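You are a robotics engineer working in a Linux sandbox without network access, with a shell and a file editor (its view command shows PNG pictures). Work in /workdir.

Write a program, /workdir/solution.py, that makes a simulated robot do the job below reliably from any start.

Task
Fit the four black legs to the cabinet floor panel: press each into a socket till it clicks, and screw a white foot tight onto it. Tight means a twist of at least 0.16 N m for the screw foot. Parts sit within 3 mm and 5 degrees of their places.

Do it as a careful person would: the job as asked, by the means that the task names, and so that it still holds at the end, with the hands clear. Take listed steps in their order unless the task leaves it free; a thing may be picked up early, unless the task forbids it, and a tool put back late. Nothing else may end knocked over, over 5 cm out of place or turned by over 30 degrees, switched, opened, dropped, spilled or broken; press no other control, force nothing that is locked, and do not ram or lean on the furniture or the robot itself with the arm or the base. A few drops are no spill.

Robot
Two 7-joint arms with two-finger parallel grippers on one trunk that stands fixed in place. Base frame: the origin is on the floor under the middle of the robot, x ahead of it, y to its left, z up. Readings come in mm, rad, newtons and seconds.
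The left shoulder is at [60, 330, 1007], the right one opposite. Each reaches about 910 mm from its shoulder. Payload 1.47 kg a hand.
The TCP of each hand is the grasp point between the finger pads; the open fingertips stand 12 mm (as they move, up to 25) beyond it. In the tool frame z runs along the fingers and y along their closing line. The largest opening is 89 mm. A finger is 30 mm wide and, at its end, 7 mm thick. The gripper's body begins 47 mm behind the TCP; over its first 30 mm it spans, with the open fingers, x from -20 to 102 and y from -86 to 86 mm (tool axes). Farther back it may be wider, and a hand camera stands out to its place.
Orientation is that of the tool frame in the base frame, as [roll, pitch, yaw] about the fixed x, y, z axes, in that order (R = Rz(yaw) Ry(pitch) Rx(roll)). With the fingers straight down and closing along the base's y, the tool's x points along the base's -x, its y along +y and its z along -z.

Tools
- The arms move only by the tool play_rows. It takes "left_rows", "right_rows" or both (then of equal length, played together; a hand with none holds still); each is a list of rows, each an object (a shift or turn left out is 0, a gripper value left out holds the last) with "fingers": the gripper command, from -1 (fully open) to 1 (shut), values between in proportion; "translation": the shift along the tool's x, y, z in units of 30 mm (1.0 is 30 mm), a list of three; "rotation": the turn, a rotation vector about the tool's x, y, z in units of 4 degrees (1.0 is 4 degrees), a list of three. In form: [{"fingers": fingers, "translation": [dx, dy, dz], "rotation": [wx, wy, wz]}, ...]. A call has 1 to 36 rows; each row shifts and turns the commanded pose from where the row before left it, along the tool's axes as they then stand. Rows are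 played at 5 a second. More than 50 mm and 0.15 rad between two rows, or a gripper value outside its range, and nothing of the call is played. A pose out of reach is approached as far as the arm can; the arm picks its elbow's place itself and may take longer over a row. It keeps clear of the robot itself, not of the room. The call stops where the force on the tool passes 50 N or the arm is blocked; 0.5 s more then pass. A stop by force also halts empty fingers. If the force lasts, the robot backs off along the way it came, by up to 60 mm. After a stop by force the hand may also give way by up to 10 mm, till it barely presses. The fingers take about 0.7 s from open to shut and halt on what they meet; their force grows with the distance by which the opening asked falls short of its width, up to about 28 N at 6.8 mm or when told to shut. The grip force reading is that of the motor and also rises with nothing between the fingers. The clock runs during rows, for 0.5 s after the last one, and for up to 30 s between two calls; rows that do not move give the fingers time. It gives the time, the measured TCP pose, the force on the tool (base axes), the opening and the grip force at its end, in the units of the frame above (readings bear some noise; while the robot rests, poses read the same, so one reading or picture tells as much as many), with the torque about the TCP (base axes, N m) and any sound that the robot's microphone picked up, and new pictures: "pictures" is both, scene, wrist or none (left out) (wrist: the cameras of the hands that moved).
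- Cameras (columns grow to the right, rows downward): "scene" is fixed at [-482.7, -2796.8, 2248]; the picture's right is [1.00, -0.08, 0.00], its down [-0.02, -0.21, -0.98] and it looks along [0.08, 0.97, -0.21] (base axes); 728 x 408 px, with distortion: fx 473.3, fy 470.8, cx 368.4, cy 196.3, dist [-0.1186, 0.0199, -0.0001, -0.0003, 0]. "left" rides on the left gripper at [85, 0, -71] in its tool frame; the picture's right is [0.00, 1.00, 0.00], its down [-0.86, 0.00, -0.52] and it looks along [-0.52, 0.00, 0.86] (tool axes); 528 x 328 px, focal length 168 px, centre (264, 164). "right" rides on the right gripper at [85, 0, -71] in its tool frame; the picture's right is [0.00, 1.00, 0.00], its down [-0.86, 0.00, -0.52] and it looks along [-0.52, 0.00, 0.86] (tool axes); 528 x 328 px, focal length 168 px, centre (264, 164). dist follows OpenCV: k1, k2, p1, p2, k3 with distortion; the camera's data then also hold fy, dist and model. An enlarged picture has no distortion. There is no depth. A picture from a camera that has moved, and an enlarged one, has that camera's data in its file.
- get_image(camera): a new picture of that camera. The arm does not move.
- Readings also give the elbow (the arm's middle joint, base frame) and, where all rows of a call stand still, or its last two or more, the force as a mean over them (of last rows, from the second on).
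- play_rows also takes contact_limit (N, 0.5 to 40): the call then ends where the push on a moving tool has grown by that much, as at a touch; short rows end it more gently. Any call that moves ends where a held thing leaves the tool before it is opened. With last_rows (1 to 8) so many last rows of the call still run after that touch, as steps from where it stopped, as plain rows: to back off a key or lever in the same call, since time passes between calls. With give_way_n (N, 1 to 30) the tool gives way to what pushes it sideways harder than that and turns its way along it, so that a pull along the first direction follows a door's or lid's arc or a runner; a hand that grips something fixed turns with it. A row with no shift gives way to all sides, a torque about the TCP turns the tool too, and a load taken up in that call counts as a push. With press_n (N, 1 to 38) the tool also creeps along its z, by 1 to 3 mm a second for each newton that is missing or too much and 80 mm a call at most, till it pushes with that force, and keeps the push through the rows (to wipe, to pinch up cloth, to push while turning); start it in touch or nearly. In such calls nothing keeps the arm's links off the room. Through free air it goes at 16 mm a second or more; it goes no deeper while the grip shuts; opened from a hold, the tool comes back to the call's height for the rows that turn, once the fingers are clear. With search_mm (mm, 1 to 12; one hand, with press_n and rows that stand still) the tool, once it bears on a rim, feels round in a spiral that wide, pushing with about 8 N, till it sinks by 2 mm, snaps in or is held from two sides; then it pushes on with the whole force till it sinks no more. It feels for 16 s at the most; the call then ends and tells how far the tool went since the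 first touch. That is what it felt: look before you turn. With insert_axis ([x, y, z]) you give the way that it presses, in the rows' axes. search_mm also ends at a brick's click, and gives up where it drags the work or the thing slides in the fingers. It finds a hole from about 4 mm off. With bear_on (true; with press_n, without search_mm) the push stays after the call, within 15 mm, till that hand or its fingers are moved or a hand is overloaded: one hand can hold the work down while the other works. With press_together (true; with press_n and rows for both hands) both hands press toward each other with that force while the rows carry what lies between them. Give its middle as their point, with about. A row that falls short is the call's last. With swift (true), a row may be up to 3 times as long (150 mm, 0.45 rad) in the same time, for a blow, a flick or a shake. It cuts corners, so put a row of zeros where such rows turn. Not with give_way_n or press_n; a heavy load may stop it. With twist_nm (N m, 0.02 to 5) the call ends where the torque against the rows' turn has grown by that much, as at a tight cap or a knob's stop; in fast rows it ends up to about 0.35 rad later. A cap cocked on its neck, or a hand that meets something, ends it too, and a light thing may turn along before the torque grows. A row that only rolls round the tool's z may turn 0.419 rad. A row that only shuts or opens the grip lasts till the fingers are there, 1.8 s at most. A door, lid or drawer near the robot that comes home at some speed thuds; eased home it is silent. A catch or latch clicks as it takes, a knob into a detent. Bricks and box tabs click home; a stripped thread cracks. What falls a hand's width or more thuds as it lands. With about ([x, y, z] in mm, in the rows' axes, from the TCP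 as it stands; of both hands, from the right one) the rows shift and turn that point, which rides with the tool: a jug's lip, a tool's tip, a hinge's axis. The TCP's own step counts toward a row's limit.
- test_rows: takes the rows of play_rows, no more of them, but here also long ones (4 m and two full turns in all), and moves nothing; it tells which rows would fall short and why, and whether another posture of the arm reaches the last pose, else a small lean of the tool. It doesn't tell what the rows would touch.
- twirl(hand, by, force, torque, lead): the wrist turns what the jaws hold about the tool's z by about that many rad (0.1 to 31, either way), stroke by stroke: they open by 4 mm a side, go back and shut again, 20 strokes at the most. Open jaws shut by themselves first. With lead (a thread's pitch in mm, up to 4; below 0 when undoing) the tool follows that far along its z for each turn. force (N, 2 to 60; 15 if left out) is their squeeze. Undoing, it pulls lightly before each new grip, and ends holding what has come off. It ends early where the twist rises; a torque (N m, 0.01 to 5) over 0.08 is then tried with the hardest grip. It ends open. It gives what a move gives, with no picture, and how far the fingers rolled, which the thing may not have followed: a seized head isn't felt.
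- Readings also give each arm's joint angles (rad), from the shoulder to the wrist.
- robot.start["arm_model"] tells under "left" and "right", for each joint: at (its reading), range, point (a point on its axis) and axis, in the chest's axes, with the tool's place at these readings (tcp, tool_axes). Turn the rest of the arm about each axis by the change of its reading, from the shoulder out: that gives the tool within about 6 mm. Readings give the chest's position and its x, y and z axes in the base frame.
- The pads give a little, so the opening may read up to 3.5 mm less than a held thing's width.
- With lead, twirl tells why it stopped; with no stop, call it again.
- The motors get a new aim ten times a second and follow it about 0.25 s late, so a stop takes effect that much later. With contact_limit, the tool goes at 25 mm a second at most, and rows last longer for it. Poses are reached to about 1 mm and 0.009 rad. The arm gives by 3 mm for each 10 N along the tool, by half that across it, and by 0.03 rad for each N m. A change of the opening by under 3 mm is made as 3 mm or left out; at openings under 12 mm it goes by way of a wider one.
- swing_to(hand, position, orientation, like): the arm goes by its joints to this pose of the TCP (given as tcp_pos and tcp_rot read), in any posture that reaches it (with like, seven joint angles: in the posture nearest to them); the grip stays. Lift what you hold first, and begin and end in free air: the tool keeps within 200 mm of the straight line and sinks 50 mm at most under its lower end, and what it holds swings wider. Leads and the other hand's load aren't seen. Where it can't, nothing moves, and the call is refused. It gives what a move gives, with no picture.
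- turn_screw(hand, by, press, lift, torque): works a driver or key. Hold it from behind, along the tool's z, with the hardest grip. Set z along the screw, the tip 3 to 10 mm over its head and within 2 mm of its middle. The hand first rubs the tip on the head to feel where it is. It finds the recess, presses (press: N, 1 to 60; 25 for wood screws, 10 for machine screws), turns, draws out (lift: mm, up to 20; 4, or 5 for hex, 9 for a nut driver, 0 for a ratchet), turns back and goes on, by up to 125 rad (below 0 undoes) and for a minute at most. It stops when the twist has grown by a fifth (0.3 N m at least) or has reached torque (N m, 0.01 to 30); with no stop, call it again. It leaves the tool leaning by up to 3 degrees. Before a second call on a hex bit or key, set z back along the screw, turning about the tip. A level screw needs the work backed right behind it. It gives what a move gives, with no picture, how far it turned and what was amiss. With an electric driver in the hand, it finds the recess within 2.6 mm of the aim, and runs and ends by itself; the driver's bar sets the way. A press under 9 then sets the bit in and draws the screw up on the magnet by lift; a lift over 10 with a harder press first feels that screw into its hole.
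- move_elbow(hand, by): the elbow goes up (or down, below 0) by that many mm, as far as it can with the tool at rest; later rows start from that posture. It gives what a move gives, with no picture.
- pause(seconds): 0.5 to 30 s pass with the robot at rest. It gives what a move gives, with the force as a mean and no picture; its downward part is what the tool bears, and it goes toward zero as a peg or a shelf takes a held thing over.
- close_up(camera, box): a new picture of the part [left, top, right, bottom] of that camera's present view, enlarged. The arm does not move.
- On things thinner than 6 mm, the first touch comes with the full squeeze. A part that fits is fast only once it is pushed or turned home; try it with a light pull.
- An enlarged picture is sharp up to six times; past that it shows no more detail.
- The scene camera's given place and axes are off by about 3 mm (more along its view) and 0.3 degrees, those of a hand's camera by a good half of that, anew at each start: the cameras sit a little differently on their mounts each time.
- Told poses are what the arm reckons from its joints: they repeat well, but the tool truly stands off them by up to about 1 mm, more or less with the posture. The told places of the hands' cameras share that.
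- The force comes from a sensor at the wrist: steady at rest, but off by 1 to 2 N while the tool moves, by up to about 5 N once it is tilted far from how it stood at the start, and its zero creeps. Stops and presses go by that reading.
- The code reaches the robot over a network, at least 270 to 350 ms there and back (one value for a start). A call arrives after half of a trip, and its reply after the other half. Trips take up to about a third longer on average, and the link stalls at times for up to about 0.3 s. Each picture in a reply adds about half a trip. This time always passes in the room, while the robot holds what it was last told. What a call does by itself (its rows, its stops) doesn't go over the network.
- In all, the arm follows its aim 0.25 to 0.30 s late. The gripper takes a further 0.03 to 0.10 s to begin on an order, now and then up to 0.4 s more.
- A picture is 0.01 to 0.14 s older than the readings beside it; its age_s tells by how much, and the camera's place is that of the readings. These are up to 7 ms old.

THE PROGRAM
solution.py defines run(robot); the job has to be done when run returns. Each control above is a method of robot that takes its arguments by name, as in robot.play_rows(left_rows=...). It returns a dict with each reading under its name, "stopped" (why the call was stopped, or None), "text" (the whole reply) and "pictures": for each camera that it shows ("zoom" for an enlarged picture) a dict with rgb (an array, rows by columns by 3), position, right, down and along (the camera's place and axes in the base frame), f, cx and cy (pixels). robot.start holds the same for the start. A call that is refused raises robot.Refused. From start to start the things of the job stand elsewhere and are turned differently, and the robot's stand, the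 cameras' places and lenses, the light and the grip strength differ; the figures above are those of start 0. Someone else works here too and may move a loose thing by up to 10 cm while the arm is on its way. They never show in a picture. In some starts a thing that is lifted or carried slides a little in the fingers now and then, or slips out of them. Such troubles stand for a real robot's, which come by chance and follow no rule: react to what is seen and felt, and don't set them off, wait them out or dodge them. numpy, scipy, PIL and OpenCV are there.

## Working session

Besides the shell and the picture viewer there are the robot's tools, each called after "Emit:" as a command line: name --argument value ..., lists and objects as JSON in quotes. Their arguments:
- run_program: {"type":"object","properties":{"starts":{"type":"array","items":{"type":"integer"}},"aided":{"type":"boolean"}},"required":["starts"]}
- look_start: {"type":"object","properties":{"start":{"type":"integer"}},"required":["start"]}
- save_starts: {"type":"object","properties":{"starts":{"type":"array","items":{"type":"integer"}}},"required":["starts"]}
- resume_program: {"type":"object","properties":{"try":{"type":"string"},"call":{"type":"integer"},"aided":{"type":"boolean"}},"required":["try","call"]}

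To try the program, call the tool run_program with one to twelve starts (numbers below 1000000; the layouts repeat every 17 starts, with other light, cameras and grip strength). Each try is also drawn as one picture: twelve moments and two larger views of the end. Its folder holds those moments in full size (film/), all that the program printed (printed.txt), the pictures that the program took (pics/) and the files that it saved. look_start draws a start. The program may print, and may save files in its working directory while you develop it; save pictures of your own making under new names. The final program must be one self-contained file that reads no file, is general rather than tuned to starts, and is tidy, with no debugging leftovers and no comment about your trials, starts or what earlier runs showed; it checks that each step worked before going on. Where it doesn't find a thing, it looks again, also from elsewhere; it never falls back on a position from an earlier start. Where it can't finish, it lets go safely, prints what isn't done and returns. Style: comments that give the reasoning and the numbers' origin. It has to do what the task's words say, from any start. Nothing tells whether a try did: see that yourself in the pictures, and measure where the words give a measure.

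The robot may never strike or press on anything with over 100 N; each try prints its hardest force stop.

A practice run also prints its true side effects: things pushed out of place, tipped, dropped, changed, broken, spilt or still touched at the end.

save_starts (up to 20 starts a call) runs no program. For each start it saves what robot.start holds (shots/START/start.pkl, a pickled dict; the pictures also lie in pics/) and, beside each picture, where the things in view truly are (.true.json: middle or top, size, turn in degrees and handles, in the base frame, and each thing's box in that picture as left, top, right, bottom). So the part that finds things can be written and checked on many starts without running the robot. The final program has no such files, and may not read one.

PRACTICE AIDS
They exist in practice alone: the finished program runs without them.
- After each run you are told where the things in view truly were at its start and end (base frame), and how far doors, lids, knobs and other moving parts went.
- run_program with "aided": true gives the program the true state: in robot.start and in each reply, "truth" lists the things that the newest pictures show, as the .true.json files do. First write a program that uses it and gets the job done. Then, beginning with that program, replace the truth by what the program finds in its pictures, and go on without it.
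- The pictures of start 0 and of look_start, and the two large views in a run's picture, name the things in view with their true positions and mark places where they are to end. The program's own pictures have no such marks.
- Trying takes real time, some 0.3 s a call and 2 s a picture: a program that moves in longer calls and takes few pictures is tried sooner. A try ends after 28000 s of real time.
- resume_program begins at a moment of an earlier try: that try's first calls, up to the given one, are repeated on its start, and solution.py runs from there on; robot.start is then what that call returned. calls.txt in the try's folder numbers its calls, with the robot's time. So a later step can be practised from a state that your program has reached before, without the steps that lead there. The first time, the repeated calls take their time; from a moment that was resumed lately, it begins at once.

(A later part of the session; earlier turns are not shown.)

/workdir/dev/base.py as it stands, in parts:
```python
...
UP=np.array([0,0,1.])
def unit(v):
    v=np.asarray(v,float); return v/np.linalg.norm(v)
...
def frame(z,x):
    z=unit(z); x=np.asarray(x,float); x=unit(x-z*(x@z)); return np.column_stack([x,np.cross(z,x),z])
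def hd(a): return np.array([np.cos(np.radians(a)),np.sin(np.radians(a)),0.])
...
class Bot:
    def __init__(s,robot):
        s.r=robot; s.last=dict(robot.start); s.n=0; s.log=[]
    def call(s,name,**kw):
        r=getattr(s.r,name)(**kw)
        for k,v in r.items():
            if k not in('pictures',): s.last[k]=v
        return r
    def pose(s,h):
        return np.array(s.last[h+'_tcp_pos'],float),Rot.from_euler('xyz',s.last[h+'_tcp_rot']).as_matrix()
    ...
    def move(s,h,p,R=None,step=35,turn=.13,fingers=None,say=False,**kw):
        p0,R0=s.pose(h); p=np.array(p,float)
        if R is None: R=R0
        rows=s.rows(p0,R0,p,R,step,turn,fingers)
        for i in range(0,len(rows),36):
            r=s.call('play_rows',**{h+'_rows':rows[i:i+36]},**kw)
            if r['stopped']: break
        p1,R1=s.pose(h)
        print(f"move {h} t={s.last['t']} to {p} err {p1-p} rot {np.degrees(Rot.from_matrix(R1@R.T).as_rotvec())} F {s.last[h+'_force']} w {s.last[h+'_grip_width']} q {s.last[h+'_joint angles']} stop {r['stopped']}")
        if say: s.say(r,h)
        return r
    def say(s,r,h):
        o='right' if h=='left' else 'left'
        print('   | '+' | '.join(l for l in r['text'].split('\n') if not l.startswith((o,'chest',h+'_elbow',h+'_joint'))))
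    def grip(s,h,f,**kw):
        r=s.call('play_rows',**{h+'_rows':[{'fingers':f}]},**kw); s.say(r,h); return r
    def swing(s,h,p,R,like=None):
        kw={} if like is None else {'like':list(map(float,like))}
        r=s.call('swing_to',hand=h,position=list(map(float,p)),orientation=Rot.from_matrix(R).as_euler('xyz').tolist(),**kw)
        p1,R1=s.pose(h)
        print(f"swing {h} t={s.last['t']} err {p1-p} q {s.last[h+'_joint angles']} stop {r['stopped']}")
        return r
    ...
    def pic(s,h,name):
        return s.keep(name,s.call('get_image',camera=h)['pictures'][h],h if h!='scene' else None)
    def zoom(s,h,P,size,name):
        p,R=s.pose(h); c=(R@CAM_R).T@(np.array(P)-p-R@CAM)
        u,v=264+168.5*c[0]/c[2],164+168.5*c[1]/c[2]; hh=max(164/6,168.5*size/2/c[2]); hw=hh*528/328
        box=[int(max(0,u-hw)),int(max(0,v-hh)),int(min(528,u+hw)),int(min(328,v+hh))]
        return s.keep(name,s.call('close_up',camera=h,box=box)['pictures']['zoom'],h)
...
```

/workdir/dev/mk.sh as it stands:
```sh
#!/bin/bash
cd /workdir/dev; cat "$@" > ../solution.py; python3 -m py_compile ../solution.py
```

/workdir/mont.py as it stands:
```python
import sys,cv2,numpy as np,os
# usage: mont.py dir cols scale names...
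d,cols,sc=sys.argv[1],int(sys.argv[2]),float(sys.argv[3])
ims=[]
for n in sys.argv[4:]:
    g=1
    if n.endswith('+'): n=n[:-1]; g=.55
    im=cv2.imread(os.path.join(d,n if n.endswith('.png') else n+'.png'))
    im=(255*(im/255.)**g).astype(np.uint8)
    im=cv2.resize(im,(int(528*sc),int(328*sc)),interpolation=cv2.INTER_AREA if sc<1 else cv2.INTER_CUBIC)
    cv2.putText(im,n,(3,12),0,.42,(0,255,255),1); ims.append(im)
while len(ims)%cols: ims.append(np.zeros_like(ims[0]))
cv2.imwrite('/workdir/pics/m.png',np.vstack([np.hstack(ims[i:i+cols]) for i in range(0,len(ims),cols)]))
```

View /workdir/pics/m.png

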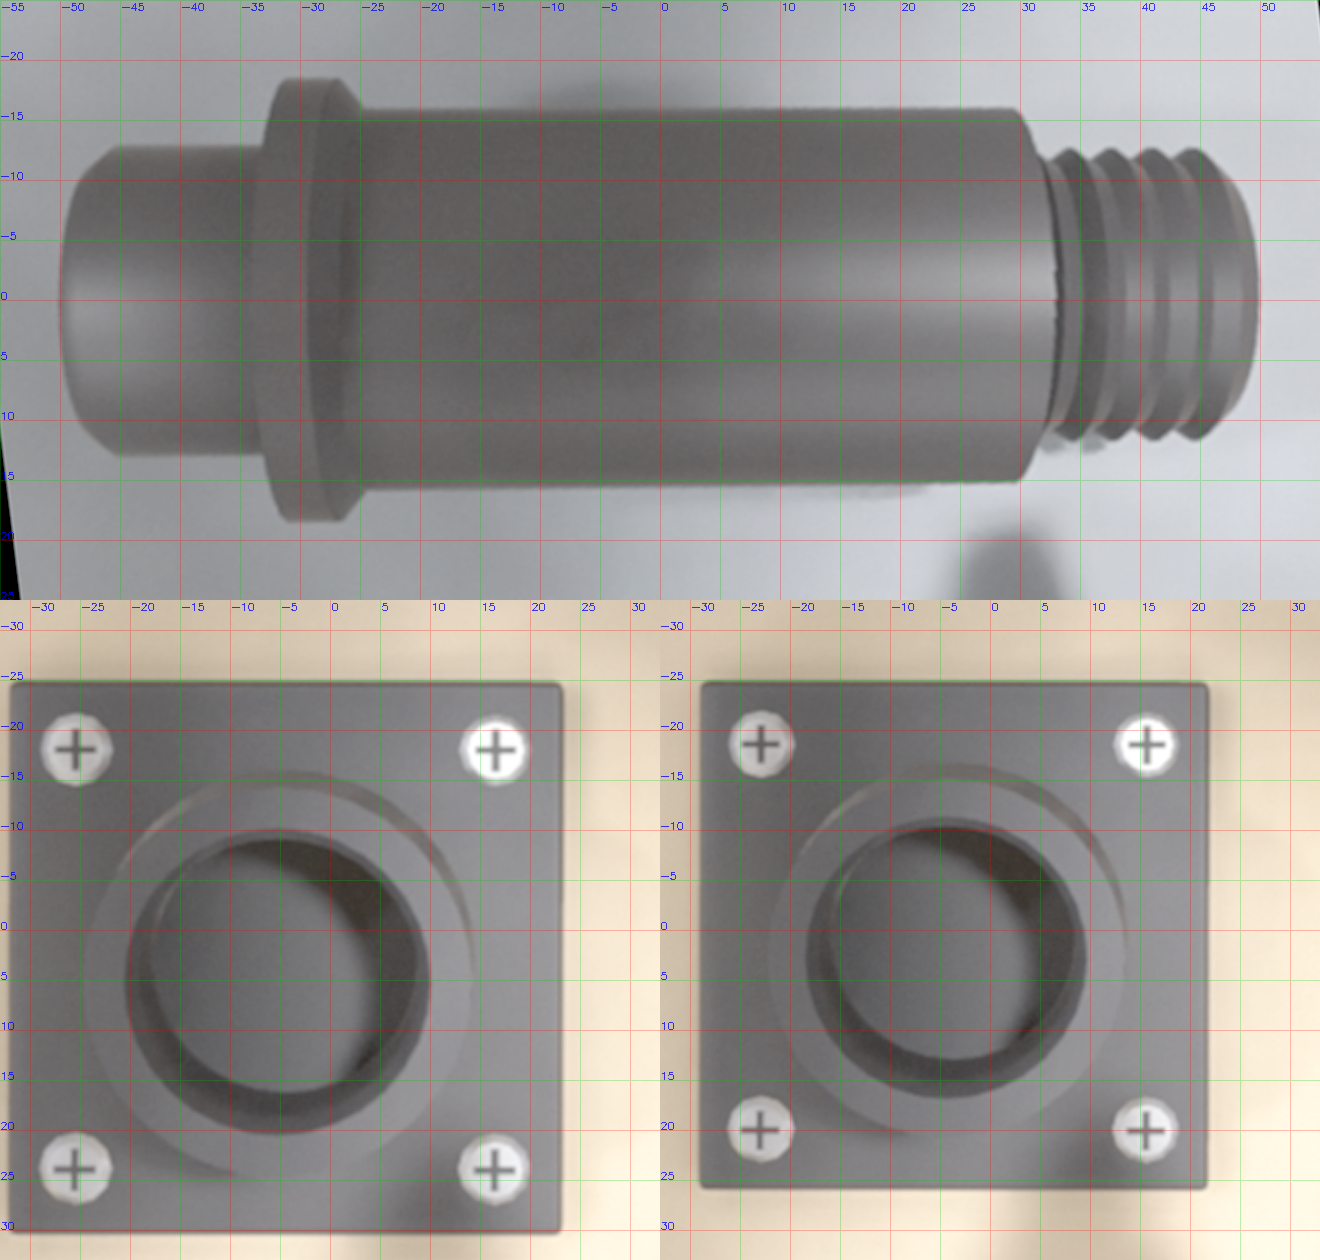

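```bash
cd /workdir/dev; cat > kin.py <<'E'
def axis_turn(a,t):
    x,y,z=a; c,s=np.cos(t),np.sin(t); C=1-c
    return np.array([[c+x*x*C,x*y*C-z*s,x*z*C+y*s],[x*y*C+z*s,c+y*y*C,y*z*C-x*s],[x*z*C-y*s,y*z*C+x*s,c+z*z*C]])
def rotvec(R):
    v=np.array([R[2,1]-R[1,2],R[0,2]-R[2,0],R[1,0]-R[0,1]])/2; s=np.linalg.norm(v); c=(np.trace(R)-1)/2
    if s<1e-6: return v if c>0 else Rot.from_matrix(R).as_rotvec()
    return v*np.arctan2(s,c)/s
class Chain:
    def __init__(s,start,h):
        m=start['arm_model'][h]; C=np.array(start['chest axes']).T; o=np.array(start['chest position'])
        s.at=np.array(m['at']); s.P=np.array(m['point'])@C.T+o; s.A=np.array([unit(a) for a in m['axis']])@C.T
        s.p=C@m['tcp']+o; s.R=Rot.from_matrix(C@np.array(m['tool_axes']).T).as_matrix(); s.lo,s.hi=np.array(m['range']).T
    def fk(s,q):
        R=np.eye(3); t=np.zeros(3); P=np.empty((7,3)); A=np.empty((7,3))
        for i in range(7):
            P[i]=R@s.P[i]+t; A[i]=R@s.A[i]
            R=R@axis_turn(s.A[i],q[i]-s.at[i]); t=P[i]-R@s.P[i]
        return R@s.p+t,R@s.R,P,A
    def ik(s,p,R,q,it=60):
        q=np.array(q,float)
        for _ in range(it):
            p1,R1,P,A=s.fk(q)
            e=np.r_[(p-p1)/300,rotvec(R@R1.T)]
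            if np.linalg.norm(e)<1e-3: return q
            J=np.vstack([np.cross(A,p1-P).T/300,A.T])
            d=J.T@np.linalg.solve(J@J.T+(1e-4+.02*e@e)*np.eye(6),e)
            q=np.clip(q+d*min(1,.5/np.abs(d).max()),s.lo+.1,s.hi-.1)
        return None
E
cat > t1.py <<'E'
exec(open('base.py').read()); exec(open('kin.py').read())
st=pickle.load(open('../shots/0/start.pkl','rb'))
c=Chain(st,'left')
rng=np.random.default_rng(0)
def best(p,R,n=25):
    out=[]
    for i in range(n):
        q=c.ik(np.array(p,float),R,np.array([.5,.3,0,1.5,0,1,0])+rng.normal(size=7)*[.4,.3,.5,.3,1.2,.5,1.7])
        if q is not None:
            P=c.fk(q)[2]
            if P[3,2]<1050: continue
            m=np.min(np.minimum(q-c.lo,c.hi-q)); out.append((min(m,.8)-.3*abs(q[2])-.1*abs(q[4])+.5*min(abs(q[5]),.6),q,P[3,2],P[4,2]))
    return max(out,key=lambda o:o[0]) if out else None
a=np.radians(42)
for S in ([708,25.5],[758,125],[582,177],[582,25],[708,-195]):
  for az in (-90,-70,-50,-20,10,30):
    w=hd(az); z=w*np.sin(a)-UP*np.cos(a); R=frame(z,-w)
    print('ins',S,az,best(S+[824],R))
for S in ([430,0],[430,150]):
  for az in (-110,-90,-70,-40,0,30,60):
    w=hd(az); z=w*np.cos(a)-UP*np.sin(a); R=frame(z,w)
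    print('pick',S,az,best(S+[760],R))
E
python3 t1.py | sed 's/np.float64//g; s/array//g; s/\([0-9]\.[0-9][0-9]\)[0-9]*/\1/g'
```

```text
ins [708, 25.5] -90 ((1.00), ([0.25, 0.92, 0.02, 1.23, 0.87, 0.98, 1.33]), (1142.41), (1019.50))
ins [708, 25.5] -70 ((0.96), ([ 0.39,  0.78, -0.08,  1.49,  1.12,  0.67,  1.42]), (1177.50), (1015.18))
ins [708, 25.5] -50 ((0.82), ([ 0.44,  0.73, -0.01,  1.62,  1.22,  0.31,  1.6 ]), (1190.81), (1005.71))
ins [708, 25.5] -20 ((0.70), ([ 0.43,  0.74, -0.09,  1.71, -0.91, -0.05, -2.18]), (1189.20), (978.06))
ins [708, 25.5] 10 ((0.92), ([ 0.49,  0.75,  0.  ,  1.57, -1.15,  0.48, -1.51]), (1186.69), (1010.59))
ins [708, 25.5] 30 ((1.00), ([ 0.59,  0.84, -0.  ,  1.38, -0.97,  0.81, -1.38]), (1163.08), (1017.23))
ins [758, 125] -90 ((1.01), ([0.08, 1.09, 0.01, 0.92, 0.79, 1.19, 1.32]), (1096.38), (1019.75))
ins [758, 125] -70 ((0.99), ([ 0.16,  0.87, -0.03,  1.33,  0.99,  0.81,  1.41]), (1155.18), (1015.66))
ins [758, 125] -50 ((0.89), ([ 0.36,  0.79, -0.17,  1.52,  1.25,  0.54,  1.52]), (1177.49), (1010.04))
ins [758, 125] -20 ((0.69), ([ 0.54,  1.05, -0.71,  1.15, -1.84, -0.59, -0.94]), (1117.37), (1037.16))
ins [758, 125] 10 ((0.84), ([ 0.28,  0.76,  0.02,  1.56, -1.18,  0.35, -1.63]), (1182.68), (1004.37))
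ins [758, 125] 30 ((0.98), ([ 0.38,  0.83,  0.03,  1.42, -1.04,  0.68, -1.45]), (1166.86), (1013.31))
ins [582, 177] -90 ((1.00), ([0.04, 0.46, 0.01, 1.96, 0.96, 0.95, 0.94]), (1245.42), (1037.49))
ins [582, 177] -70 ((0.95), ([0.04, 0.36, 0.08, 2.15, 1.22, 0.66, 1.02]), (1263.09), (1034.14))
ins [582, 177] -50 ((0.86), ([-0.16,  0.55,  0.08,  2.06, -1.69, -0.55, -2.28]), (1229.60), (974.42))
ins [582, 177] -20 ((0.65), ([-0.57,  0.64,  1.07,  2.4 ,  0.84, -0.6 ,  2.04]), (1227.20), (984.35))
ins [582, 177] 10 ((0.77), ([ 0.27,  0.3 ,  0.02,  2.24, -1.78,  0.32, -0.99]), (1271.80), (1035.17))
ins [582, 177] 30 ((0.92), ([ 0.31,  0.33,  0.11,  2.19, -1.39,  0.62, -1.01]), (1267.01), (1034.28))
ins [582, 25] -90 ((0.97), ([ 0.39,  0.54, -0.05,  1.86,  1.11,  0.81,  1.09]), (1231.25), (1030.89))
ins [582, 25] -70 ((0.90), ([0.43, 0.46, 0.02, 2.01, 1.37, 0.49, 1.16]), (1246.28), (1027.49))
ins [582, 25] -50 ((0.84), ([ 0.36,  0.59, -0.13,  1.98, -1.42, -0.46, -2.18]), (1222.12), (978.42))
ins [582, 25] -20 ((0.79), ([ 0.42,  0.55,  0.37,  2.11,  1.08, -0.45,  2.27]), (1230.67), (974.68))
ins [582, 25] 10 ((0.90), ([ 0.58,  0.46,  0.04,  2.  , -1.38,  0.52, -1.16]), (1245.93), (1027.84))
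ins [582, 25] 30 ((0.97), ([ 0.68,  0.54,  0.04,  1.86, -1.1 ,  0.81, -1.09]), (1230.71), (1030.96))
ins [708, -195] -90 None
ins [708, -195] -70 ((1.02), ([ 0.62,  1.22, -0.01,  0.79,  0.72,  0.62,  2.05]), (1058.29), (983.79))
ins [708, -195] -50 ((0.72), ([ 0.92,  1.2 , -0.48,  0.95,  1.1 ,  0.47,  2.31]), (1069.72), (973.18))
ins [708, -195] -20 ((0.91), ([ 0.67,  1.15,  0.07,  0.94, -0.71,  0.43, -2.26]), (1077.79), (974.93))
ins [708, -195] 10 None
ins [708, -195] 30 None
pick [430, 0] -110 ((0.72), ([ 0.45,  0.51, -0.  ,  2.15,  1.25,  0.9 , -2.5 ]), (1237.26), (970.64))
pick [430, 0] -90 ((0.91), ([ 0.17,  0.77,  0.08,  2.09, -1.62, -0.76,  0.38]), (1180.30), (872.77))
pick [430, 0] -70 ((0.92), ([ 0.36,  0.65, -0.  ,  2.44, -0.9 , -0.81,  0.05]), (1207.47), (868.80))
pick [430, 0] -40 ((0.84), ([ 0.74,  0.61,  0.02,  2.61,  0.06, -0.92, -0.01]), (1216.23), (868.69))
pick [430, 0] 0 ((0.96), ([ 1.2 ,  0.72, -0.  ,  2.22,  1.37, -0.78, -0.26]), (1191.74), (870.53))
pick [430, 0] 30 ((0.78), ([ 1.75,  0.7 , -0.79,  2.17, -0.69,  0.59,  2.22]), (1206.62), (959.36))
pick [430, 0] 60 ((0.84), ([ 1.72,  0.95, -0.83,  1.81, -0.09,  1.04,  2.11]), (1149.45), (954.25))
pick [430, 150] -110 ((0.77), ([-0.95,  0.79,  1.03,  2.35,  0.22,  0.64, -2.09]), (1194.04), (953.25))
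pick [430, 150] -90 ((0.83), ([-0.32,  0.77,  0.2 ,  2.12, -2.04, -0.79,  0.4 ]), (1181.59), (873.22))
pick [430, 150] -70 ((0.79), ([-0.18,  0.64,  0.04,  2.51, -1.36, -0.82, -0.01]), (1211.69), (868.81))
pick [430, 150] -40 ((0.57), ([ 0.26,  0.6 , -0.06,  2.82, -0.42, -1.1 , -0.11]), (1219.49), (869.05))
pick [430, 150] 0 ((0.62), ([ 0.83,  0.59,  0.05,  2.74,  0.78, -0.99,  0.16]), (1220.31), (869.40))
pick [430, 150] 30 ((0.87), ([ 0.99,  0.7 ,  0.07,  2.3 ,  1.68, -0.89, -0.19]), (1197.10), (869.68))
pick [430, 150] 60 ((0.77), ([ 1.91,  0.89, -1.07,  2.33, -0.02,  0.66,  1.97]), (1172.63), (946.98))
```

```bash
cd /workdir/dev; python3 - <<'E'
s=open('base.py').read()
s=s.replace("s.n=0; s.log=[]","s.cmd={h:s.pose(h) for h in('left','right')}")
s=s.replace("p0,R0=s.pose(h); p=np.array(p,float)","p0,R0=s.cmd[h]; p=np.array(p,float)")
s=s.replace("""        p1,R1=s.pose(h)
        print(f"move {h}""","""        p1,R1=s.pose(h)
        s.cmd[h]=(p1,R1) if r['stopped'] or np.linalg.norm(p1-p)>20 else (p,R)
        print(f"move {h}""")
s=s.replace("""        p1,R1=s.pose(h)
        print(f"swing""","""        p1,R1=s.pose(h); s.cmd[h]=(np.array(p,float),R)
        print(f"swing""")
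s=s.replace(""" q {s.last[h+'_joint angles']} stop {r['stopped']}")
        if say""",""" stop {r['stopped']} { {k:v for k,v in r.items() if not k.startswith(('left','right','chest')) and k not in ('t','text','stopped','pictures','truth')} }")
        if say""")
s=s.replace("h+'_elbow',h+'_joint')","h+'_elbow',h+'_joint',h+' joints')")
s+='''
def truth(b,name,near):
    T=[t for t in b.last['truth'] if t['name']==name]
    return min(T,key=lambda t:np.linalg.norm(np.array(t['centre'])[:2]-np.array(near)[:2])) if T else None
'''
open('base.py','w').write(s)
E
cat > e2.py <<'E'
def run(robot):
    b=Bot(robot); h='left'; c=Chain(robot.start,h)
    b.move('right',[400,-450,1000])
    a=np.radians(42)
    u=hd(83); w=-u; L=np.array([391,114,756.8]); u=unit(u-UP*np.tan(np.radians(3)))
    z=w*np.cos(a)-UP*np.sin(a); R=frame(z,w)
    G=L+u*5; p=G-z*20.5
    q=c.ik(p+UP*150,R,[-0.32,0.6,0.2,2.12,-1.8,-0.79,0.4]); print(q)
    b.swing(h,p+UP*150,R,q); print(b.call('pause',seconds=1)['text'])
    b.move(h,p+UP*40,R,fingers=-.1)
    b.zoom(h,G,100,'pre')
    b.move(h,p,R,step=10,contact_limit=6); print(b.last[h+'_joint angles'])
    b.grip(h,1)
    b.zoom(h,G,100,'grasp')
    tip=R.T@(L-u*47-p); ax=R.T@u
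    b.move(h,p+UP*150,R,say=True)
    b.zoom(h,G+UP*150,100,'lifted')
    S=np.array([708,75.5,778]); w=hd(-75)
    y=np.cross(w,UP); Ry=frame(ax,[0,1,0]); Rw=frame(UP,-y)
    R=Rw@Ry.T
    if (R[:,2]@w)<0: Rw=frame(UP,y); R=Rw@Ry.T
    print(R,R@ax)
    p=S-R@tip
    q=c.ik(p+UP*100,R,[0.39,0.78,-0.08,1.49,1.12,0.67,1.42]); print(q)
    b.swing(h,p+UP*100,R,q)
    b.move(h,p+UP*10,R); b.call('pause',seconds=1); print(b.pose(h)[0]-p,b.last[h+'_force'])
    b.pic(h,'over_full'); b.zoom(h,S+UP*30,110,'over')
    b.move(h,p+UP*2,R)
    for d in range(0,30,2):
        r=b.move(h,p-UP*d,R)
        if np.linalg.norm(b.last[h+'_force'])>42 or r['stopped']: break
    b.zoom(h,S+UP*20,110,'in')
    b.move(h,p-UP*16,R,say=True)
    b.grip(h,-.1)
    b.move(h,b.cmd[h][0]-R[:,2]*70,R); b.zoom(h,S+UP*30,130,'after')
    print(truth(b,'cabinet leg',S),truth(b,'cabinet floor panel',S))
E
./mk.sh base.py kin.py e2.py
```

```text
(no output)
```

Emit:
run_program --starts '[1]' --aided true

```text
start 1: the program crashed; ended at 19 s after 11 calls; force stops 0; side effects: wj leg1 is still touched; picture: runs/004_start1/film.png
truly, at the start (base frame, mm): cabinet leg middle [776.0, 249.0, 757.0], turned -84.0 degrees; cabinet leg middle [391.0, 114.0, 757.0], turned 83.0 degrees; cabinet leg middle [609.0, 242.0, 757.0], turned 32.0 degrees; cabinet leg middle [741.0, 153.0, 757.0], turned 1.0 degrees; screw foot middle [463.0, -225.0, 756.0], turned 16.0 degrees; screw foot middle [621.0, -277.0, 756.0], turned 41.0 degrees; screw foot middle [877.0, -282.0, 756.0], turned 53.0 degrees; screw foot middle [739.0, -261.0, 756.0], turned -116.0 degrees; blue pipe stub middle [580.0, 345.0, 780.0], turned -90.0 degrees; red pipe stub middle [630.0, 345.0, 780.0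], turned -90.0 degrees; blue pipe stub middle [580.0, 395.0, 780.0], turned -90.0 degrees; cabinet floor panel middle [645.0, -35.0, 759.0], turned -90.0 degrees; red pipe stub middle [630.0, 395.0, 780.0], turned -90.0 degrees; pipe block middle [605.0, 395.0, 752.0], turned -90.0 degrees; blue pipe stub middle [580.0, 445.0, 780.0], turned -90.0 degrees; pressure gauge middle [700.0, 355.0, 757.0], turned -90.0 degrees
truly, at the end (base frame, mm): cabinet leg middle [776.0, 249.0, 757.0], turned -84.0 degrees; cabinet leg middle [391.0, 113.0, 908.0], turned 85.0 degrees; cabinet leg middle [609.0, 242.0, 757.0], turned 32.0 degrees; cabinet leg middle [741.0, 153.0, 757.0], turned 1.0 degrees; screw foot middle [463.0, -225.0, 756.0], turned 16.0 degrees; screw foot middle [621.0, -277.0, 756.0], turned 41.0 degrees; screw foot middle [877.0, -282.0, 756.0], turned 53.0 degrees; screw foot middle [739.0, -261.0, 756.0], turned -116.0 degrees; blue pipe stub middle [580.0, 345.0, 780.0], turned -90.0 degrees; red pipe stub middle [630.0, 345.0, 780.0], turned -90.0 degrees; cabinet floor panel middle [645.0, -35.0, 759.0], turned -90.0 degrees; blue pipe stub middle [580.0, 395.0, 780.0], turned -90.0 degrees; pipe block middle [605.0, 395.0, 752.0], turned -90.0 degrees; red pipe stub middle [630.0, 395.0, 780.0], turned -90.0 degrees; blue pipe stub middle [580.0, 445.0, 780.0], turned -90.0 degrees; red pipe stub middle [630.0, 445.0, 780.0], turned -90.0 degrees
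 [-0.3, -0.1, 1.6]
left_mean force: [-0.38, 0.1, 1.52]
left_torque: [0.18, -0.04, 0.05]
left_grip_width: 88.9
left_grip_force: 0.1
left_joint angles: [-0.171, 0.325, 0.145, 2.162, -2.21, -1.065, 0.771]
left_elbow: [202.0, 347.0, 1268.0]
right_tcp_pos: [399.5, -450.0, 1000.2]
right_tcp_rot: [3.142, -0.002, -3.142]
right_force: [0.0, 0.1, 0.1]
right_mean force: [0.15, -0.01, 0.04]
right_torque: [-0.01, 0.01, 0.01]
right_grip_width: 88.9
right_grip_force: 0.1
right_joint angles: [1.035, -0.935, -0.99, 2.267, -0.738, 1.532, -2.803]
right_elbow: [-13.9, -541.1, 1204.0]
chest position: [-0.1, -0.0, 1007.0]
chest axes: [[1.0, 0.0, 0.0], [0.0, 1.0, 0.0], [0.0, 0.0, 1.0]]
move left t=10.5 to [393.47 134.08 810.26] err [-0.17 -0.38 -0.46] rot [-0.13 -0.01 -0.09] F [-0.6, -0.1, 1.5] w 49.0 stop None {}
move left t=13.6 to [393.47 134.08 770.26] err [-0.07 -0.28 -0.16] rot [-0.02 -0.02  0.02] F [-0.7, 0.1, 1.6] w 49.0 stop None {}
[-0.229, 0.716, 0.157, 2.187, -2.059, -0.829, 0.36]
   | t: 15.4 | left_tcp_pos: [393.5, 133.9, 770.0] | left_tcp_rot: [3.141, -0.839, -1.693] | left_force: [-0.4, 0.2, 1.4] | left_mean force: [-0.32, 0.12, 1.55] | left_torque: [0.12, -0.07, 0.1] | left_grip_width: 32.0 | left_grip_force: 27.6
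move left t=17.8 to [393.47 134.08 920.26] err [-0.47 -0.28  0.54] rot [-0.01  0.06  0.05] F [-0.5, 0.1, 0.8] w 32.0 stop None {}
   | t: 17.8 | left_tcp_pos: [393.0, 133.8, 920.8] | left_tcp_rot: [3.14, -0.838, -1.691] | left_force: [-0.5, 0.1, 0.8] | left_torque: [0.13, -0.05, 0.07] | left_grip_width: 32.0 | left_grip_force: 27.6
[[-0.18  0.97  0.18]
 [ 0.68  0.26 -0.68]
 [-0.71 -0.   -0.71]] [-0.  0.  1.]
[ 0.28  0.57 -0.13  1.52  1.01  0.95  1.43]
Traceback (most recent call last):
  File "solution.py", line 127, in run
    b.swing(h,p+UP*100,R,q)
    ~~~~~~~^^^^^^^^^^^^^^^^
  File "solution.py", line 51, in swing
    r=s.call('swing_to',hand=h,position=list(map(float,p)),orientation=Rot.from_matrix(R).as_euler('xyz').tolist(),**kw)
  File "solution.py", line 16, in call
    r=getattr(s.r,name)(**kw)
Refused: it found no way there; nothing moved
```

```bash
cd /workdir/dev; python3 - <<'E'
s=open('e2.py').read()
s=s.replace("[-0.32,0.6,0.2,2.12,-1.8,-0.79,0.4]","[0.45,0.3,0,2.15,1.25,0.9,-2.5]").replace("print(b.call('pause',seconds=1)['text'])","")
s=s.replace("    b.swing(h,p+UP*100,R,q)","""    q0=np.array(b.last[h+'_joint angles'])
    for f in (.5,): pp,RR,_,_=c.fk(q0+f*(q-q0)); b.swing(h,pp,RR,q0+f*(q-q0))
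    b.swing(h,p+UP*100,R,q)""")
open('e2.py','w').write(s)
E
./mk.sh base.py kin.py e2.py
```

```text
(no output)
```

Emit:
run_program --starts '[1]' --aided true

```text
start 1: the program ran to its end; ended at 47 s after 36 calls; force stops 0; side effects: none; picture: runs/005_start1/film.png
truly, at the start (base frame, mm): cabinet leg middle [776.0, 249.0, 757.0], turned -84.0 degrees; cabinet leg middle [391.0, 114.0, 757.0], turned 83.0 degrees; cabinet leg middle [609.0, 242.0, 757.0], turned 32.0 degrees; cabinet leg middle [741.0, 153.0, 757.0], turned 1.0 degrees; screw foot middle [463.0, -225.0, 756.0], turned 16.0 degrees; screw foot middle [621.0, -277.0, 756.0], turned 41.0 degrees; screw foot middle [877.0, -282.0, 756.0], turned 53.0 degrees; screw foot middle [739.0, -261.0, 756.0], turned -116.0 degrees; blue pipe stub middle [580.0, 345.0, 780.0], turned -90.0 degrees; red pipe stub middle [630.0, 345.0, 780.0], turned -90.0 degrees; blue pipe stub middle [580.0, 395.0, 780.0], turned -90.0 degrees; cabinet floor panel middle [645.0, -35.0, 759.0], turned -90.0 degrees; red pipe stub middle [630.0, 395.0, 780.0], turned -90.0 degrees; pipe block middle [605.0, 395.0, 752.0], turned -90.0 degrees; blue pipe stub middle [580.0, 445.0, 780.0], turned -90.0 degrees; pressure gauge middle [700.0, 355.0, 757.0], turned -90.0 degrees
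truly, at the end (base frame, mm): cabinet leg middle [776.0, 249.0, 757.0], turned -84.0 degrees; cabinet leg middle [707.0, 75.0, 810.0], turned 105.0 degrees; cabinet leg middle [609.0, 242.0, 757.0], turned 32.0 degrees; cabinet leg middle [741.0, 153.0, 757.0], turned 1.0 degrees; screw foot middle [463.0, -225.0, 756.0], turned 16.0 degrees; screw foot middle [621.0, -277.0, 756.0], turned 41.0 degrees; screw foot middle [877.0, -282.0, 756.0], turned 53.0 degrees; screw foot middle [739.0, -261.0, 756.0], turned -116.0 degrees; cabinet floor panel middle [645.0, -35.0, 759.0], turned -90.0 degrees; cabinet leg leaflet middle [936.0, -3.0, 873.0], turned -90.0 degrees; pipe block middle [605.0, 395.0, 752.0], turned -90.0 degrees; cold header bar middle [760.0, 510.0, 765.0], turned -90.0 degrees
.3   0.  ] rot [-0.03  0.19 -0.11] F [-0.3, 0.3, 0.9] w 32.0 stop None {}
move left t=30.9 to [704.25  89.5  836.5 ] err [ 0.05  0.1  -0.2 ] rot [-0.08  0.17  0.01] F [-0.3, 0.4, 0.7] w 32.0 stop None {}
move left t=32.0 to [704.25  89.5  834.5 ] err [-0.05  0.1   0.3 ] rot [-0.02  0.15 -0.07] F [-0.5, 0.0, 0.9] w 32.0 stop None {}
move left t=33.1 to [704.25  89.5  832.5 ] err [-0.15 -0.    0.4 ] rot [-0.04  0.22 -0.15] F [-0.3, 0.2, 1.2] w 32.0 stop None {}
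move left t=34.2 to [704.25  89.5  830.5 ] err [-0.05 -0.1   0.4 ] rot [-0.04  0.22 -0.15] F [-0.5, 0.3, 0.9] w 32.0 stop None {}
move left t=35.4 to [704.25  89.5  828.5 ] err [-0.05  0.3   1.3 ] rot [-0.02  0.15 -0.07] F [-0.8, 0.3, 2.7] w 32.0 stop None {}
move left t=36.5 to [704.25  89.5  826.5 ] err [-0.05  0.4   3.2 ] rot [-0.02  0.15 -0.12] F [-1.9, 0.7, 6.1] w 32.0 stop None {}
move left t=37.5 to [704.25  89.5  824.5 ] err [-0.05  0.4   5.2 ] rot [-0.02  0.15 -0.12] F [-3.9, 0.9, 9.0] w 32.0 stop None {}
move left t=38.6 to [704.25  89.5  822.5 ] err [-0.05  0.4   7.1 ] rot [-0.13  0.12 -0.12] F [-4.8, 1.6, 11.5] w 32.0 stop None {}
move left t=39.7 to [704.25  89.5  820.5 ] err [0.05 0.2  9.  ] rot [-0.24  0.09 -0.24] F [-6.4, 1.7, 14.6] w 32.0 stop None {}
move left t=40.8 to [704.25  89.5  818.5 ] err [ 0.05  0.2  11.  ] rot [-0.35  0.06 -0.35] F [-8.3, 2.5, 17.3] w 32.0 stop None {}
move left t=41.9 to [704.25  89.5  816.5 ] err [ 0.15  0.1  12.9 ] rot [-0.4   0.04 -0.47] F [-9.9, 3.1, 20.2] w 32.0 stop None {}
move left t=43.5 to [704.25  89.5  828.5 ] err [ 0.15 -0.2   1.2 ] rot [-0.13  0.12 -0.18] F [-0.7, -0.2, 3.7] w 32.0 stop None {}
   | t: 43.5 | left_tcp_pos: [704.4, 89.3, 829.7] | left_tcp_rot: [-3.138, 0.787, 1.832] | left_force: [-0.7, -0.2, 3.7] | left_torque: [0.09, -0.01, 0.05] | left_grip_width: 32.0 | left_grip_force: 27.7
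   | t: 44.8 | left_tcp_pos: [704.3, 89.3, 829.1] | left_tcp_rot: [-3.138, 0.787, 1.832] | left_force: [-0.2, -0.3, 0.9] | left_mean force: [-0.47, 0.0, 1.57] | left_torque: [0.11, 0.01, 0.04] | left_grip_width: 48.2 | left_grip_force: 0.0
move left t=46.2 to [691.44 137.31 877.99] err [-0.14  0.09  0.01] rot [-0.13  0.12 -0.07] F [-0.4, -0.2, 1.0] w 48.2 stop None {}
{'name': 'cabinet leg', 'centre': [707.0, 75.0, 810.0], 'size': [37.0, 37.0, 94.0], 'yaw': 105.0, 'tilt': 0, 'foot_top_z': [763.0, 857.0]} {'name': 'cabinet floor panel', 'centre': [645.0, -35.0, 759.0], 'size': [305.0, 210.0, 38.0], 'yaw': -90.0, 'tilt': 0, 'foot_top_z': [740.0, 778.0]}
```

```bash
cd /workdir; python3 mont.py runs/005_start1 3 1 pre+ grasp+ lifted+ over_full over+ in+ ; cut -c1-200 runs/005_start1/printed.txt | head -24
```

```text
move right t=2.1 to [ 400. -450. 1000.] err [-0.6 -0.4  0.2] rot [0.3  0.   0.01] F [0.1, 0.0, 0.3] w 88.9 stop None {}
[ 0.29 -0.2  -0.16  2.55  0.98  1.05 -2.19]
swing left t=4.4 err [ 0.33  0.32 -0.46] q [0.298, -0.195, -0.169, 2.548, 0.984, 1.052, -2.19] stop None
move left t=6.2 to [393.47 134.08 810.26] err [-0.47 -0.28  0.14] rot [-0.19 -0.04  0.07] F [-0.6, 0.2, 1.6] w 49.0 stop None {}
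move left t=9.2 to [393.47 134.08 770.26] err [-0.17 -0.08 -0.06] rot [-0.19 -0.04  0.07] F [-0.2, 0.1, 1.8] w 49.0 stop None {}
[0.305, 0.258, -0.138, 2.519, 1.325, 0.913, -2.67]
   | t: 10.7 | left_tcp_pos: [393.2, 134.1, 770.4] | left_tcp_rot: [-3.14, -0.841, -1.691] | left_force: [-0.5, -0.1, 1.6] | left_mean force: [-0.41, 0.01, 1.63] | left_torque: [0.19, -0.05, 0.06] | l
move left t=13.1 to [393.47 134.08 920.26] err [-0.47  0.02  0.54] rot [-0.13 -0.01  0.14] F [-0.4, 0.1, 0.9] w 32.0 stop None {}
   | t: 13.1 | left_tcp_pos: [393.0, 134.1, 920.8] | left_tcp_rot: [-3.141, -0.84, -1.691] | left_force: [-0.4, 0.1, 0.9] | left_torque: [0.15, -0.05, 0.08] | left_grip_width: 32.0 | left_grip_force: 
[[-0.18  0.97  0.18]
 [ 0.68  0.26 -0.68]
 [-0.71 -0.   -0.71]] [-0.  0.  1.]
[ 0.28  0.57 -0.13  1.52  1.01  0.95  1.43]
swing left t=16.7 err [ 0.86 -0.25 -0.55] q [0.216, 0.187, -0.073, 2.032, 0.986, 0.997, -0.37] stop None
swing left t=19.8 err [ 0.25 -0.2   0.  ] q [0.297, 0.567, -0.154, 1.524, 1.031, 0.955, 1.422] stop None
move left t=21.5 to [704.25  89.5  854.5 ] err [-0.15  0.3  -0.1 ] rot [-0.04  0.22 -0.15] F [-0.4, 0.1, 1.1] w 32.0 stop None {}
[-0.25  0.2  10.2 ] [-0.5, 0.2, 0.6]
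move left t=25.5 to [704.25  89.5  846.5 ] err [-0.15  0.1   0.4 ] rot [-0.02  0.15 -0.07] F [-0.8, 0.2, 1.0] w 32.0 stop None {}
move left t=26.6 to [704.25  89.5  844.5 ] err [-0.25  0.2  -0.3 ] rot [-0.04  0.22 -0.15] F [-0.4, 0.2, 0.9] w 32.0 stop None {}
move left t=27.7 to [704.25  89.5  842.5 ] err [-0.05 -0.   -0.6 ] rot [-0.04  0.22 -0.15] F [-0.4, 0.3, 0.6] w 32.0 stop None {}
move left t=28.8 to [704.25  89.5  840.5 ] err [-0.05  0.1   0.5 ] rot [ 0.02  0.24 -0.09] F [-0.2, 0.2, 1.0] w 32.0 stop None {}
move left t=29.9 to [704.25  89.5  838.5 ] err [-0.05  0.3   0.  ] rot [-0.03  0.19 -0.11] F [-0.3, 0.3, 0.9] w 32.0 stop None {}
move left t=30.9 to [704.25  89.5  836.5 ] err [ 0.05  0.1  -0.2 ] rot [-0.08  0.17  0.01] F [-0.3, 0.4, 0.7] w 32.0 stop None {}
move left t=32.0 to [704.25  89.5  834.5 ] err [-0.05  0.1   0.3 ] rot [-0.02  0.15 -0.07] F [-0.5, 0.0, 0.9] w 32.0 stop None {}
```

View /workdir/pics/m.png

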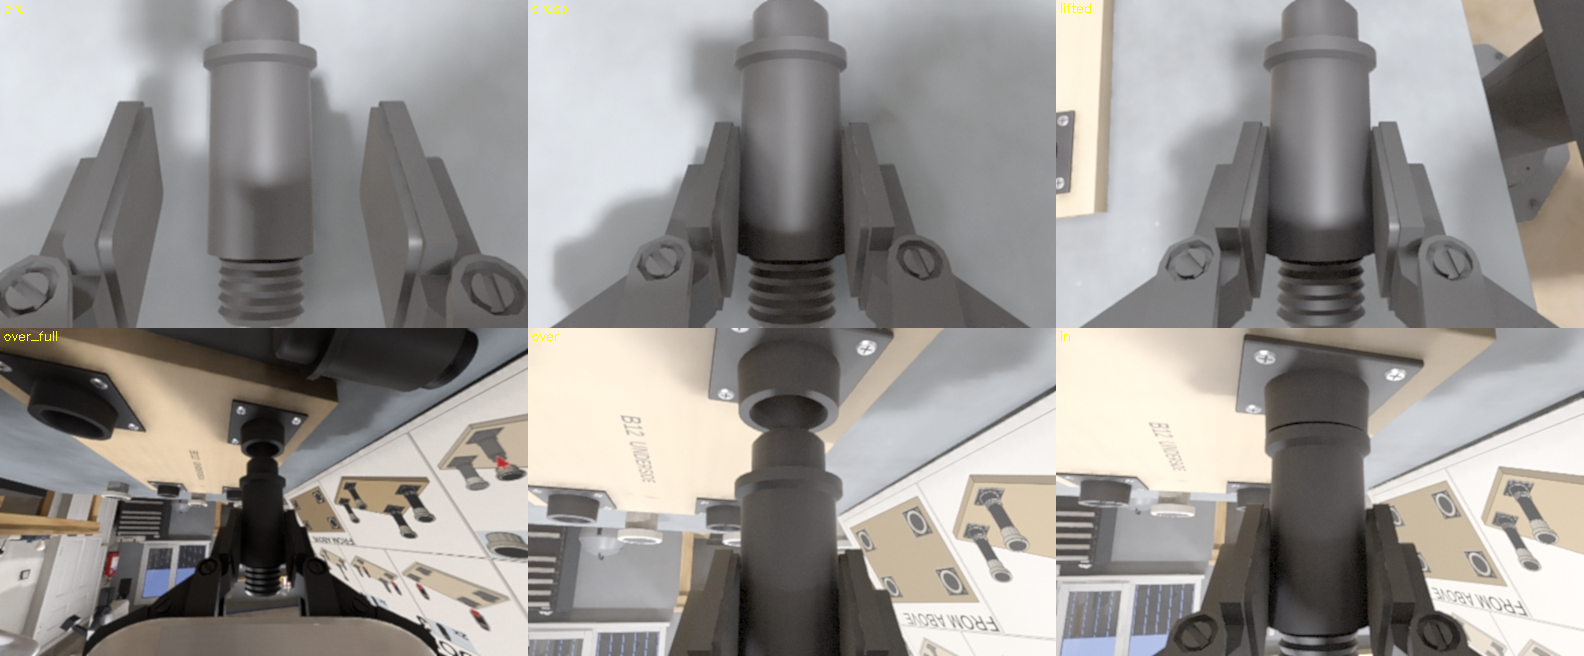

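```bash
cd /workdir/dev; tail -8 ../runs/005_start1/calls.txt; cat > e3.py <<'E'
def run(robot):
    b=Bot(robot); h='left'
    p,R=b.pose(h)
    ax=(R.T@-UP).tolist()
    for f in (15,22,30,38):
        r=b.call('play_rows',left_rows=[{}]*10,press_n=f,insert_axis=ax); b.say(r,h)
        print({k:v for k,v in r.items() if not k.startswith(('left','right','chest')) and k not in ('t','text','stopped','pictures','truth')})
        b.zoom(h,[708,75,790],110,f'in{f}')
        print(truth(b,'cabinet leg',[708,75]),truth(b,'cabinet floor panel',[708,75]))
    b.cmd[h]=b.pose(h)
    r=b.call('pause',seconds=1); b.say(r,h)
    for i in range(5):
        b.move(h,b.cmd[h][0]+UP*2,R)
    b.zoom(h,[708,75,790],110,f'up')
    print(truth(b,'cabinet leg',[708,75]),truth(b,'cabinet floor panel',[708,75]))
    b.move(h,b.cmd[h][0]-UP*10,R)
    for i in range(6):
        b.move(h,b.cmd[h][0]+np.array([-3,0,0]),R)
    b.zoom(h,[708,75,790],110,f'side')
    print(truth(b,'cabinet leg',[708,75]),truth(b,'cabinet floor panel',[708,75]))
E
./mk.sh base.py kin.py e3.py
```

```text
29 39.7 s play_rows
30 40.8 s play_rows
31 41.9 s play_rows
32 42.2 s close_up
33 43.5 s play_rows
34 44.8 s play_rows
35 46.2 s play_rows
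36 46.6 s close_up
```

Emit:
resume_program --try "005_start1" --call 33 --aided true

```text
start 1: the program ran to its end; ended at 73 s after 23 calls; force stops 0; side effects: wj leg1 is still touched; picture: runs/006_start1/film.png
truly, at the start (base frame, mm): cabinet leg middle [776.0, 249.0, 757.0], turned -84.0 degrees; cabinet leg middle [391.0, 114.0, 757.0], turned 83.0 degrees; cabinet leg middle [609.0, 242.0, 757.0], turned 32.0 degrees; cabinet leg middle [741.0, 153.0, 757.0], turned 1.0 degrees; screw foot middle [463.0, -225.0, 756.0], turned 16.0 degrees; screw foot middle [621.0, -277.0, 756.0], turned 41.0 degrees; screw foot middle [877.0, -282.0, 756.0], turned 53.0 degrees; screw foot middle [739.0, -261.0, 756.0], turned -116.0 degrees; blue pipe stub middle [580.0, 345.0, 780.0], turned -90.0 degrees; red pipe stub middle [630.0, 345.0, 780.0], turned -90.0 degrees; blue pipe stub middle [580.0, 395.0, 780.0], turned -90.0 degrees; cabinet floor panel middle [645.0, -35.0, 759.0], turned -90.0 degrees; red pipe stub middle [630.0, 395.0, 780.0], turned -90.0 degrees; pipe block middle [605.0, 395.0, 752.0], turned -90.0 degrees; blue pipe stub middle [580.0, 445.0, 780.0], turned -90.0 degrees; pressure gauge middle [700.0, 355.0, 757.0], turned -90.0 degrees
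truly, at the end (base frame, mm): cabinet leg middle [776.0, 249.0, 757.0], turned -84.0 degrees; cabinet leg middle [702.0, 77.0, 809.0], turned 106.0 degrees; cabinet leg middle [609.0, 242.0, 757.0], turned 32.0 degrees; cabinet leg middle [741.0, 153.0, 757.0], turned 1.0 degrees; screw foot middle [463.0, -225.0, 756.0], turned 16.0 degrees; screw foot middle [621.0, -277.0, 756.0], turned 41.0 degrees; screw foot middle [877.0, -282.0, 756.0], turned 53.0 degrees; screw foot middle [739.0, -261.0, 756.0], turned -116.0 degrees; cabinet floor panel middle [642.0, -34.0, 759.0], turned -89.0 degrees; cabinet leg leaflet middle [936.0, -3.0, 873.0], turned -90.0 degrees; red pipe stub middle [630.0, 345.0, 780.0], turned -90.0 degrees; blue pipe stub middle [580.0, 345.0, 780.0], turned -90.0 degrees; red pipe stub middle [630.0, 395.0, 780.0], turned -90.0 degrees; pipe block middle [605.0, 395.0, 752.0], turned -90.0 degrees; blue pipe stub middle [580.0, 395.0, 780.0], turned -90.0 degrees; knurled bleed cap middle [700.0, 430.0, 749.0], turned -90.0 degrees
62.0, 856.0]} {'name': 'cabinet floor panel', 'centre': [645.0, -35.0, 759.0], 'size': [305.0, 210.0, 38.0], 'yaw': -90.0, 'tilt': 0, 'foot_top_z': [740.0, 778.0]}
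   | t: 59.0 | left_tcp_pos: [705.2, 88.0, 822.6] | left_tcp_rot: [3.138, 0.813, 1.815] | left_force: [-16.9, 4.8, 36.1] | left_mean force: [-17.11, 4.86, 36.24] | left_torque: [-0.34, 0.43, -0.24] | left_grip_width: 32.0 | left_grip_force: 28.2
move left t=60.1 to [705.1  88.1 824.8] err [ 0.  -0.8 -2.6] rot [-0.04 -0.31  0.01] F [-15.6, 4.1, 33.2] w 32.0 stop None {}
move left t=61.1 to [705.1  88.1 826.8] err [ 0.  -0.8 -4.6] rot [ 0.1  -0.36  0.09] F [-13.9, 3.4, 30.2] w 32.0 stop None {}
move left t=62.2 to [705.1  88.1 828.8] err [ 0.  -0.9 -6.5] rot [ 0.1  -0.36  0.2 ] F [-12.5, 2.8, 27.2] w 32.0 stop None {}
move left t=63.3 to [705.1  88.1 830.8] err [ 0.  -0.9 -8.5] rot [ 0.21 -0.33  0.2 ] F [-11.0, 2.5, 24.3] w 32.0 stop None {}
move left t=64.4 to [705.1  88.1 832.8] err [  0.   -1.  -10.5] rot [ 0.32 -0.3   0.31] F [-9.1, 1.9, 21.9] w 32.0 stop None {}
{'name': 'cabinet leg', 'centre': [708.0, 74.0, 809.0], 'size': [37.0, 37.0, 94.0], 'yaw': 105.0, 'tilt': 1, 'foot_top_z': [762.0, 856.0]} {'name': 'cabinet floor panel', 'centre': [646.0, -35.0, 759.0], 'size': [305.0, 210.0, 38.0], 'yaw': -90.0, 'tilt': 0, 'foot_top_z': [740.0, 778.0]}
move left t=66.0 to [705.1  88.1 822.8] err [ 0.1 -1.  -0.6] rot [ 0.25 -0.28  0.16] F [-14.5, 3.6, 34.6] w 32.0 stop None {}
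move left t=67.1 to [702.1  88.1 822.8] err [ 2.9 -0.9 -0.7] rot [ 0.26 -0.53  0.29] F [-10.2, 2.3, 33.3] w 32.0 stop None {}
move left t=68.2 to [699.1  88.1 822.8] err [ 5.5 -0.9 -0.8] rot [ 0.24 -0.91  0.48] F [-3.0, 0.8, 30.8] w 32.0 stop None {}
move left t=69.3 to [696.1  88.1 822.8] err [ 8.1 -1.1 -1.1] rot [ 0.31 -1.18  0.88] F [5.6, -1.3, 28.4] w 32.0 stop None {}
move left t=70.4 to [693.1  88.1 822.8] err [11.  -1.1 -1.2] rot [ 0.32 -1.22  0.98] F [10.9, -2.4, 26.4] w 32.0 stop None {}
move left t=71.5 to [690.1  88.1 822.8] err [11.4  0.3 -1.7] rot [ 0.25 -1.4   1.26] F [11.7, -2.4, 25.8] w 32.0 stop None {}
move left t=72.6 to [687.1  88.1 822.8] err [11.7  1.1 -2. ] rot [ 0.37 -1.38  1.37] F [13.2, -1.3, 25.1] w 32.0 stop None {}
{'name': 'cabinet leg', 'centre': [702.0, 77.0, 809.0], 'size': [37.0, 37.0, 94.0], 'yaw': 106.0, 'tilt': 0, 'foot_top_z': [762.0, 856.0]} {'name': 'cabinet floor panel', 'centre': [642.0, -34.0, 759.0], 'size': [305.0, 210.0, 38.0], 'yaw': -89.0, 'tilt': 0, 'foot_top_z': [740.0, 778.0]}
```

```bash
cd /workdir; cut -c1-420 runs/006_start1/printed.txt | head -12 | grep -v "^{'name"
```

```text
   | t: 46.4 | left_tcp_pos: [704.4, 89.3, 829.3] | left_tcp_rot: [-3.138, 0.791, 1.829] | left_force: [-6.8, 2.4, 14.5] | left_mean force: [-6.18, 2.0, 13.16] | left_torque: [0.01, 0.19, -0.03] | left_grip_width: 32.0 | left_grip_force: 28.0
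{}
   | t: 49.8 | left_tcp_pos: [704.5, 89.3, 829.2] | left_tcp_rot: [-3.138, 0.794, 1.827] | left_force: [-10.5, 3.4, 21.6] | left_mean force: [-10.25, 3.34, 20.82] | left_torque: [0.01, 0.34, -0.06] | left_grip_width: 32.0 | left_grip_force: 27.6
{}
   | t: 53.2 | left_tcp_pos: [704.5, 88.9, 827.7] | left_tcp_rot: [3.14, 0.805, 1.82] | left_force: [-13.8, 4.0, 30.6] | left_mean force: [-12.93, 3.84, 28.3] | left_torque: [-0.19, 0.29, -0.15] | left_grip_width: 32.0 | left_grip_force: 27.9 | heard: snap
{'heard': 'snap'}
   | t: 56.6 | left_tcp_pos: [705.1, 88.1, 822.8] | left_tcp_rot: [3.138, 0.813, 1.815] | left_force: [-17.2, 5.0, 36.2] | left_mean force: [-16.41, 5.0, 34.98] | left_torque: [-0.36, 0.41, -0.21] | left_grip_width: 32.0 | left_grip_force: 28.0
{}
```

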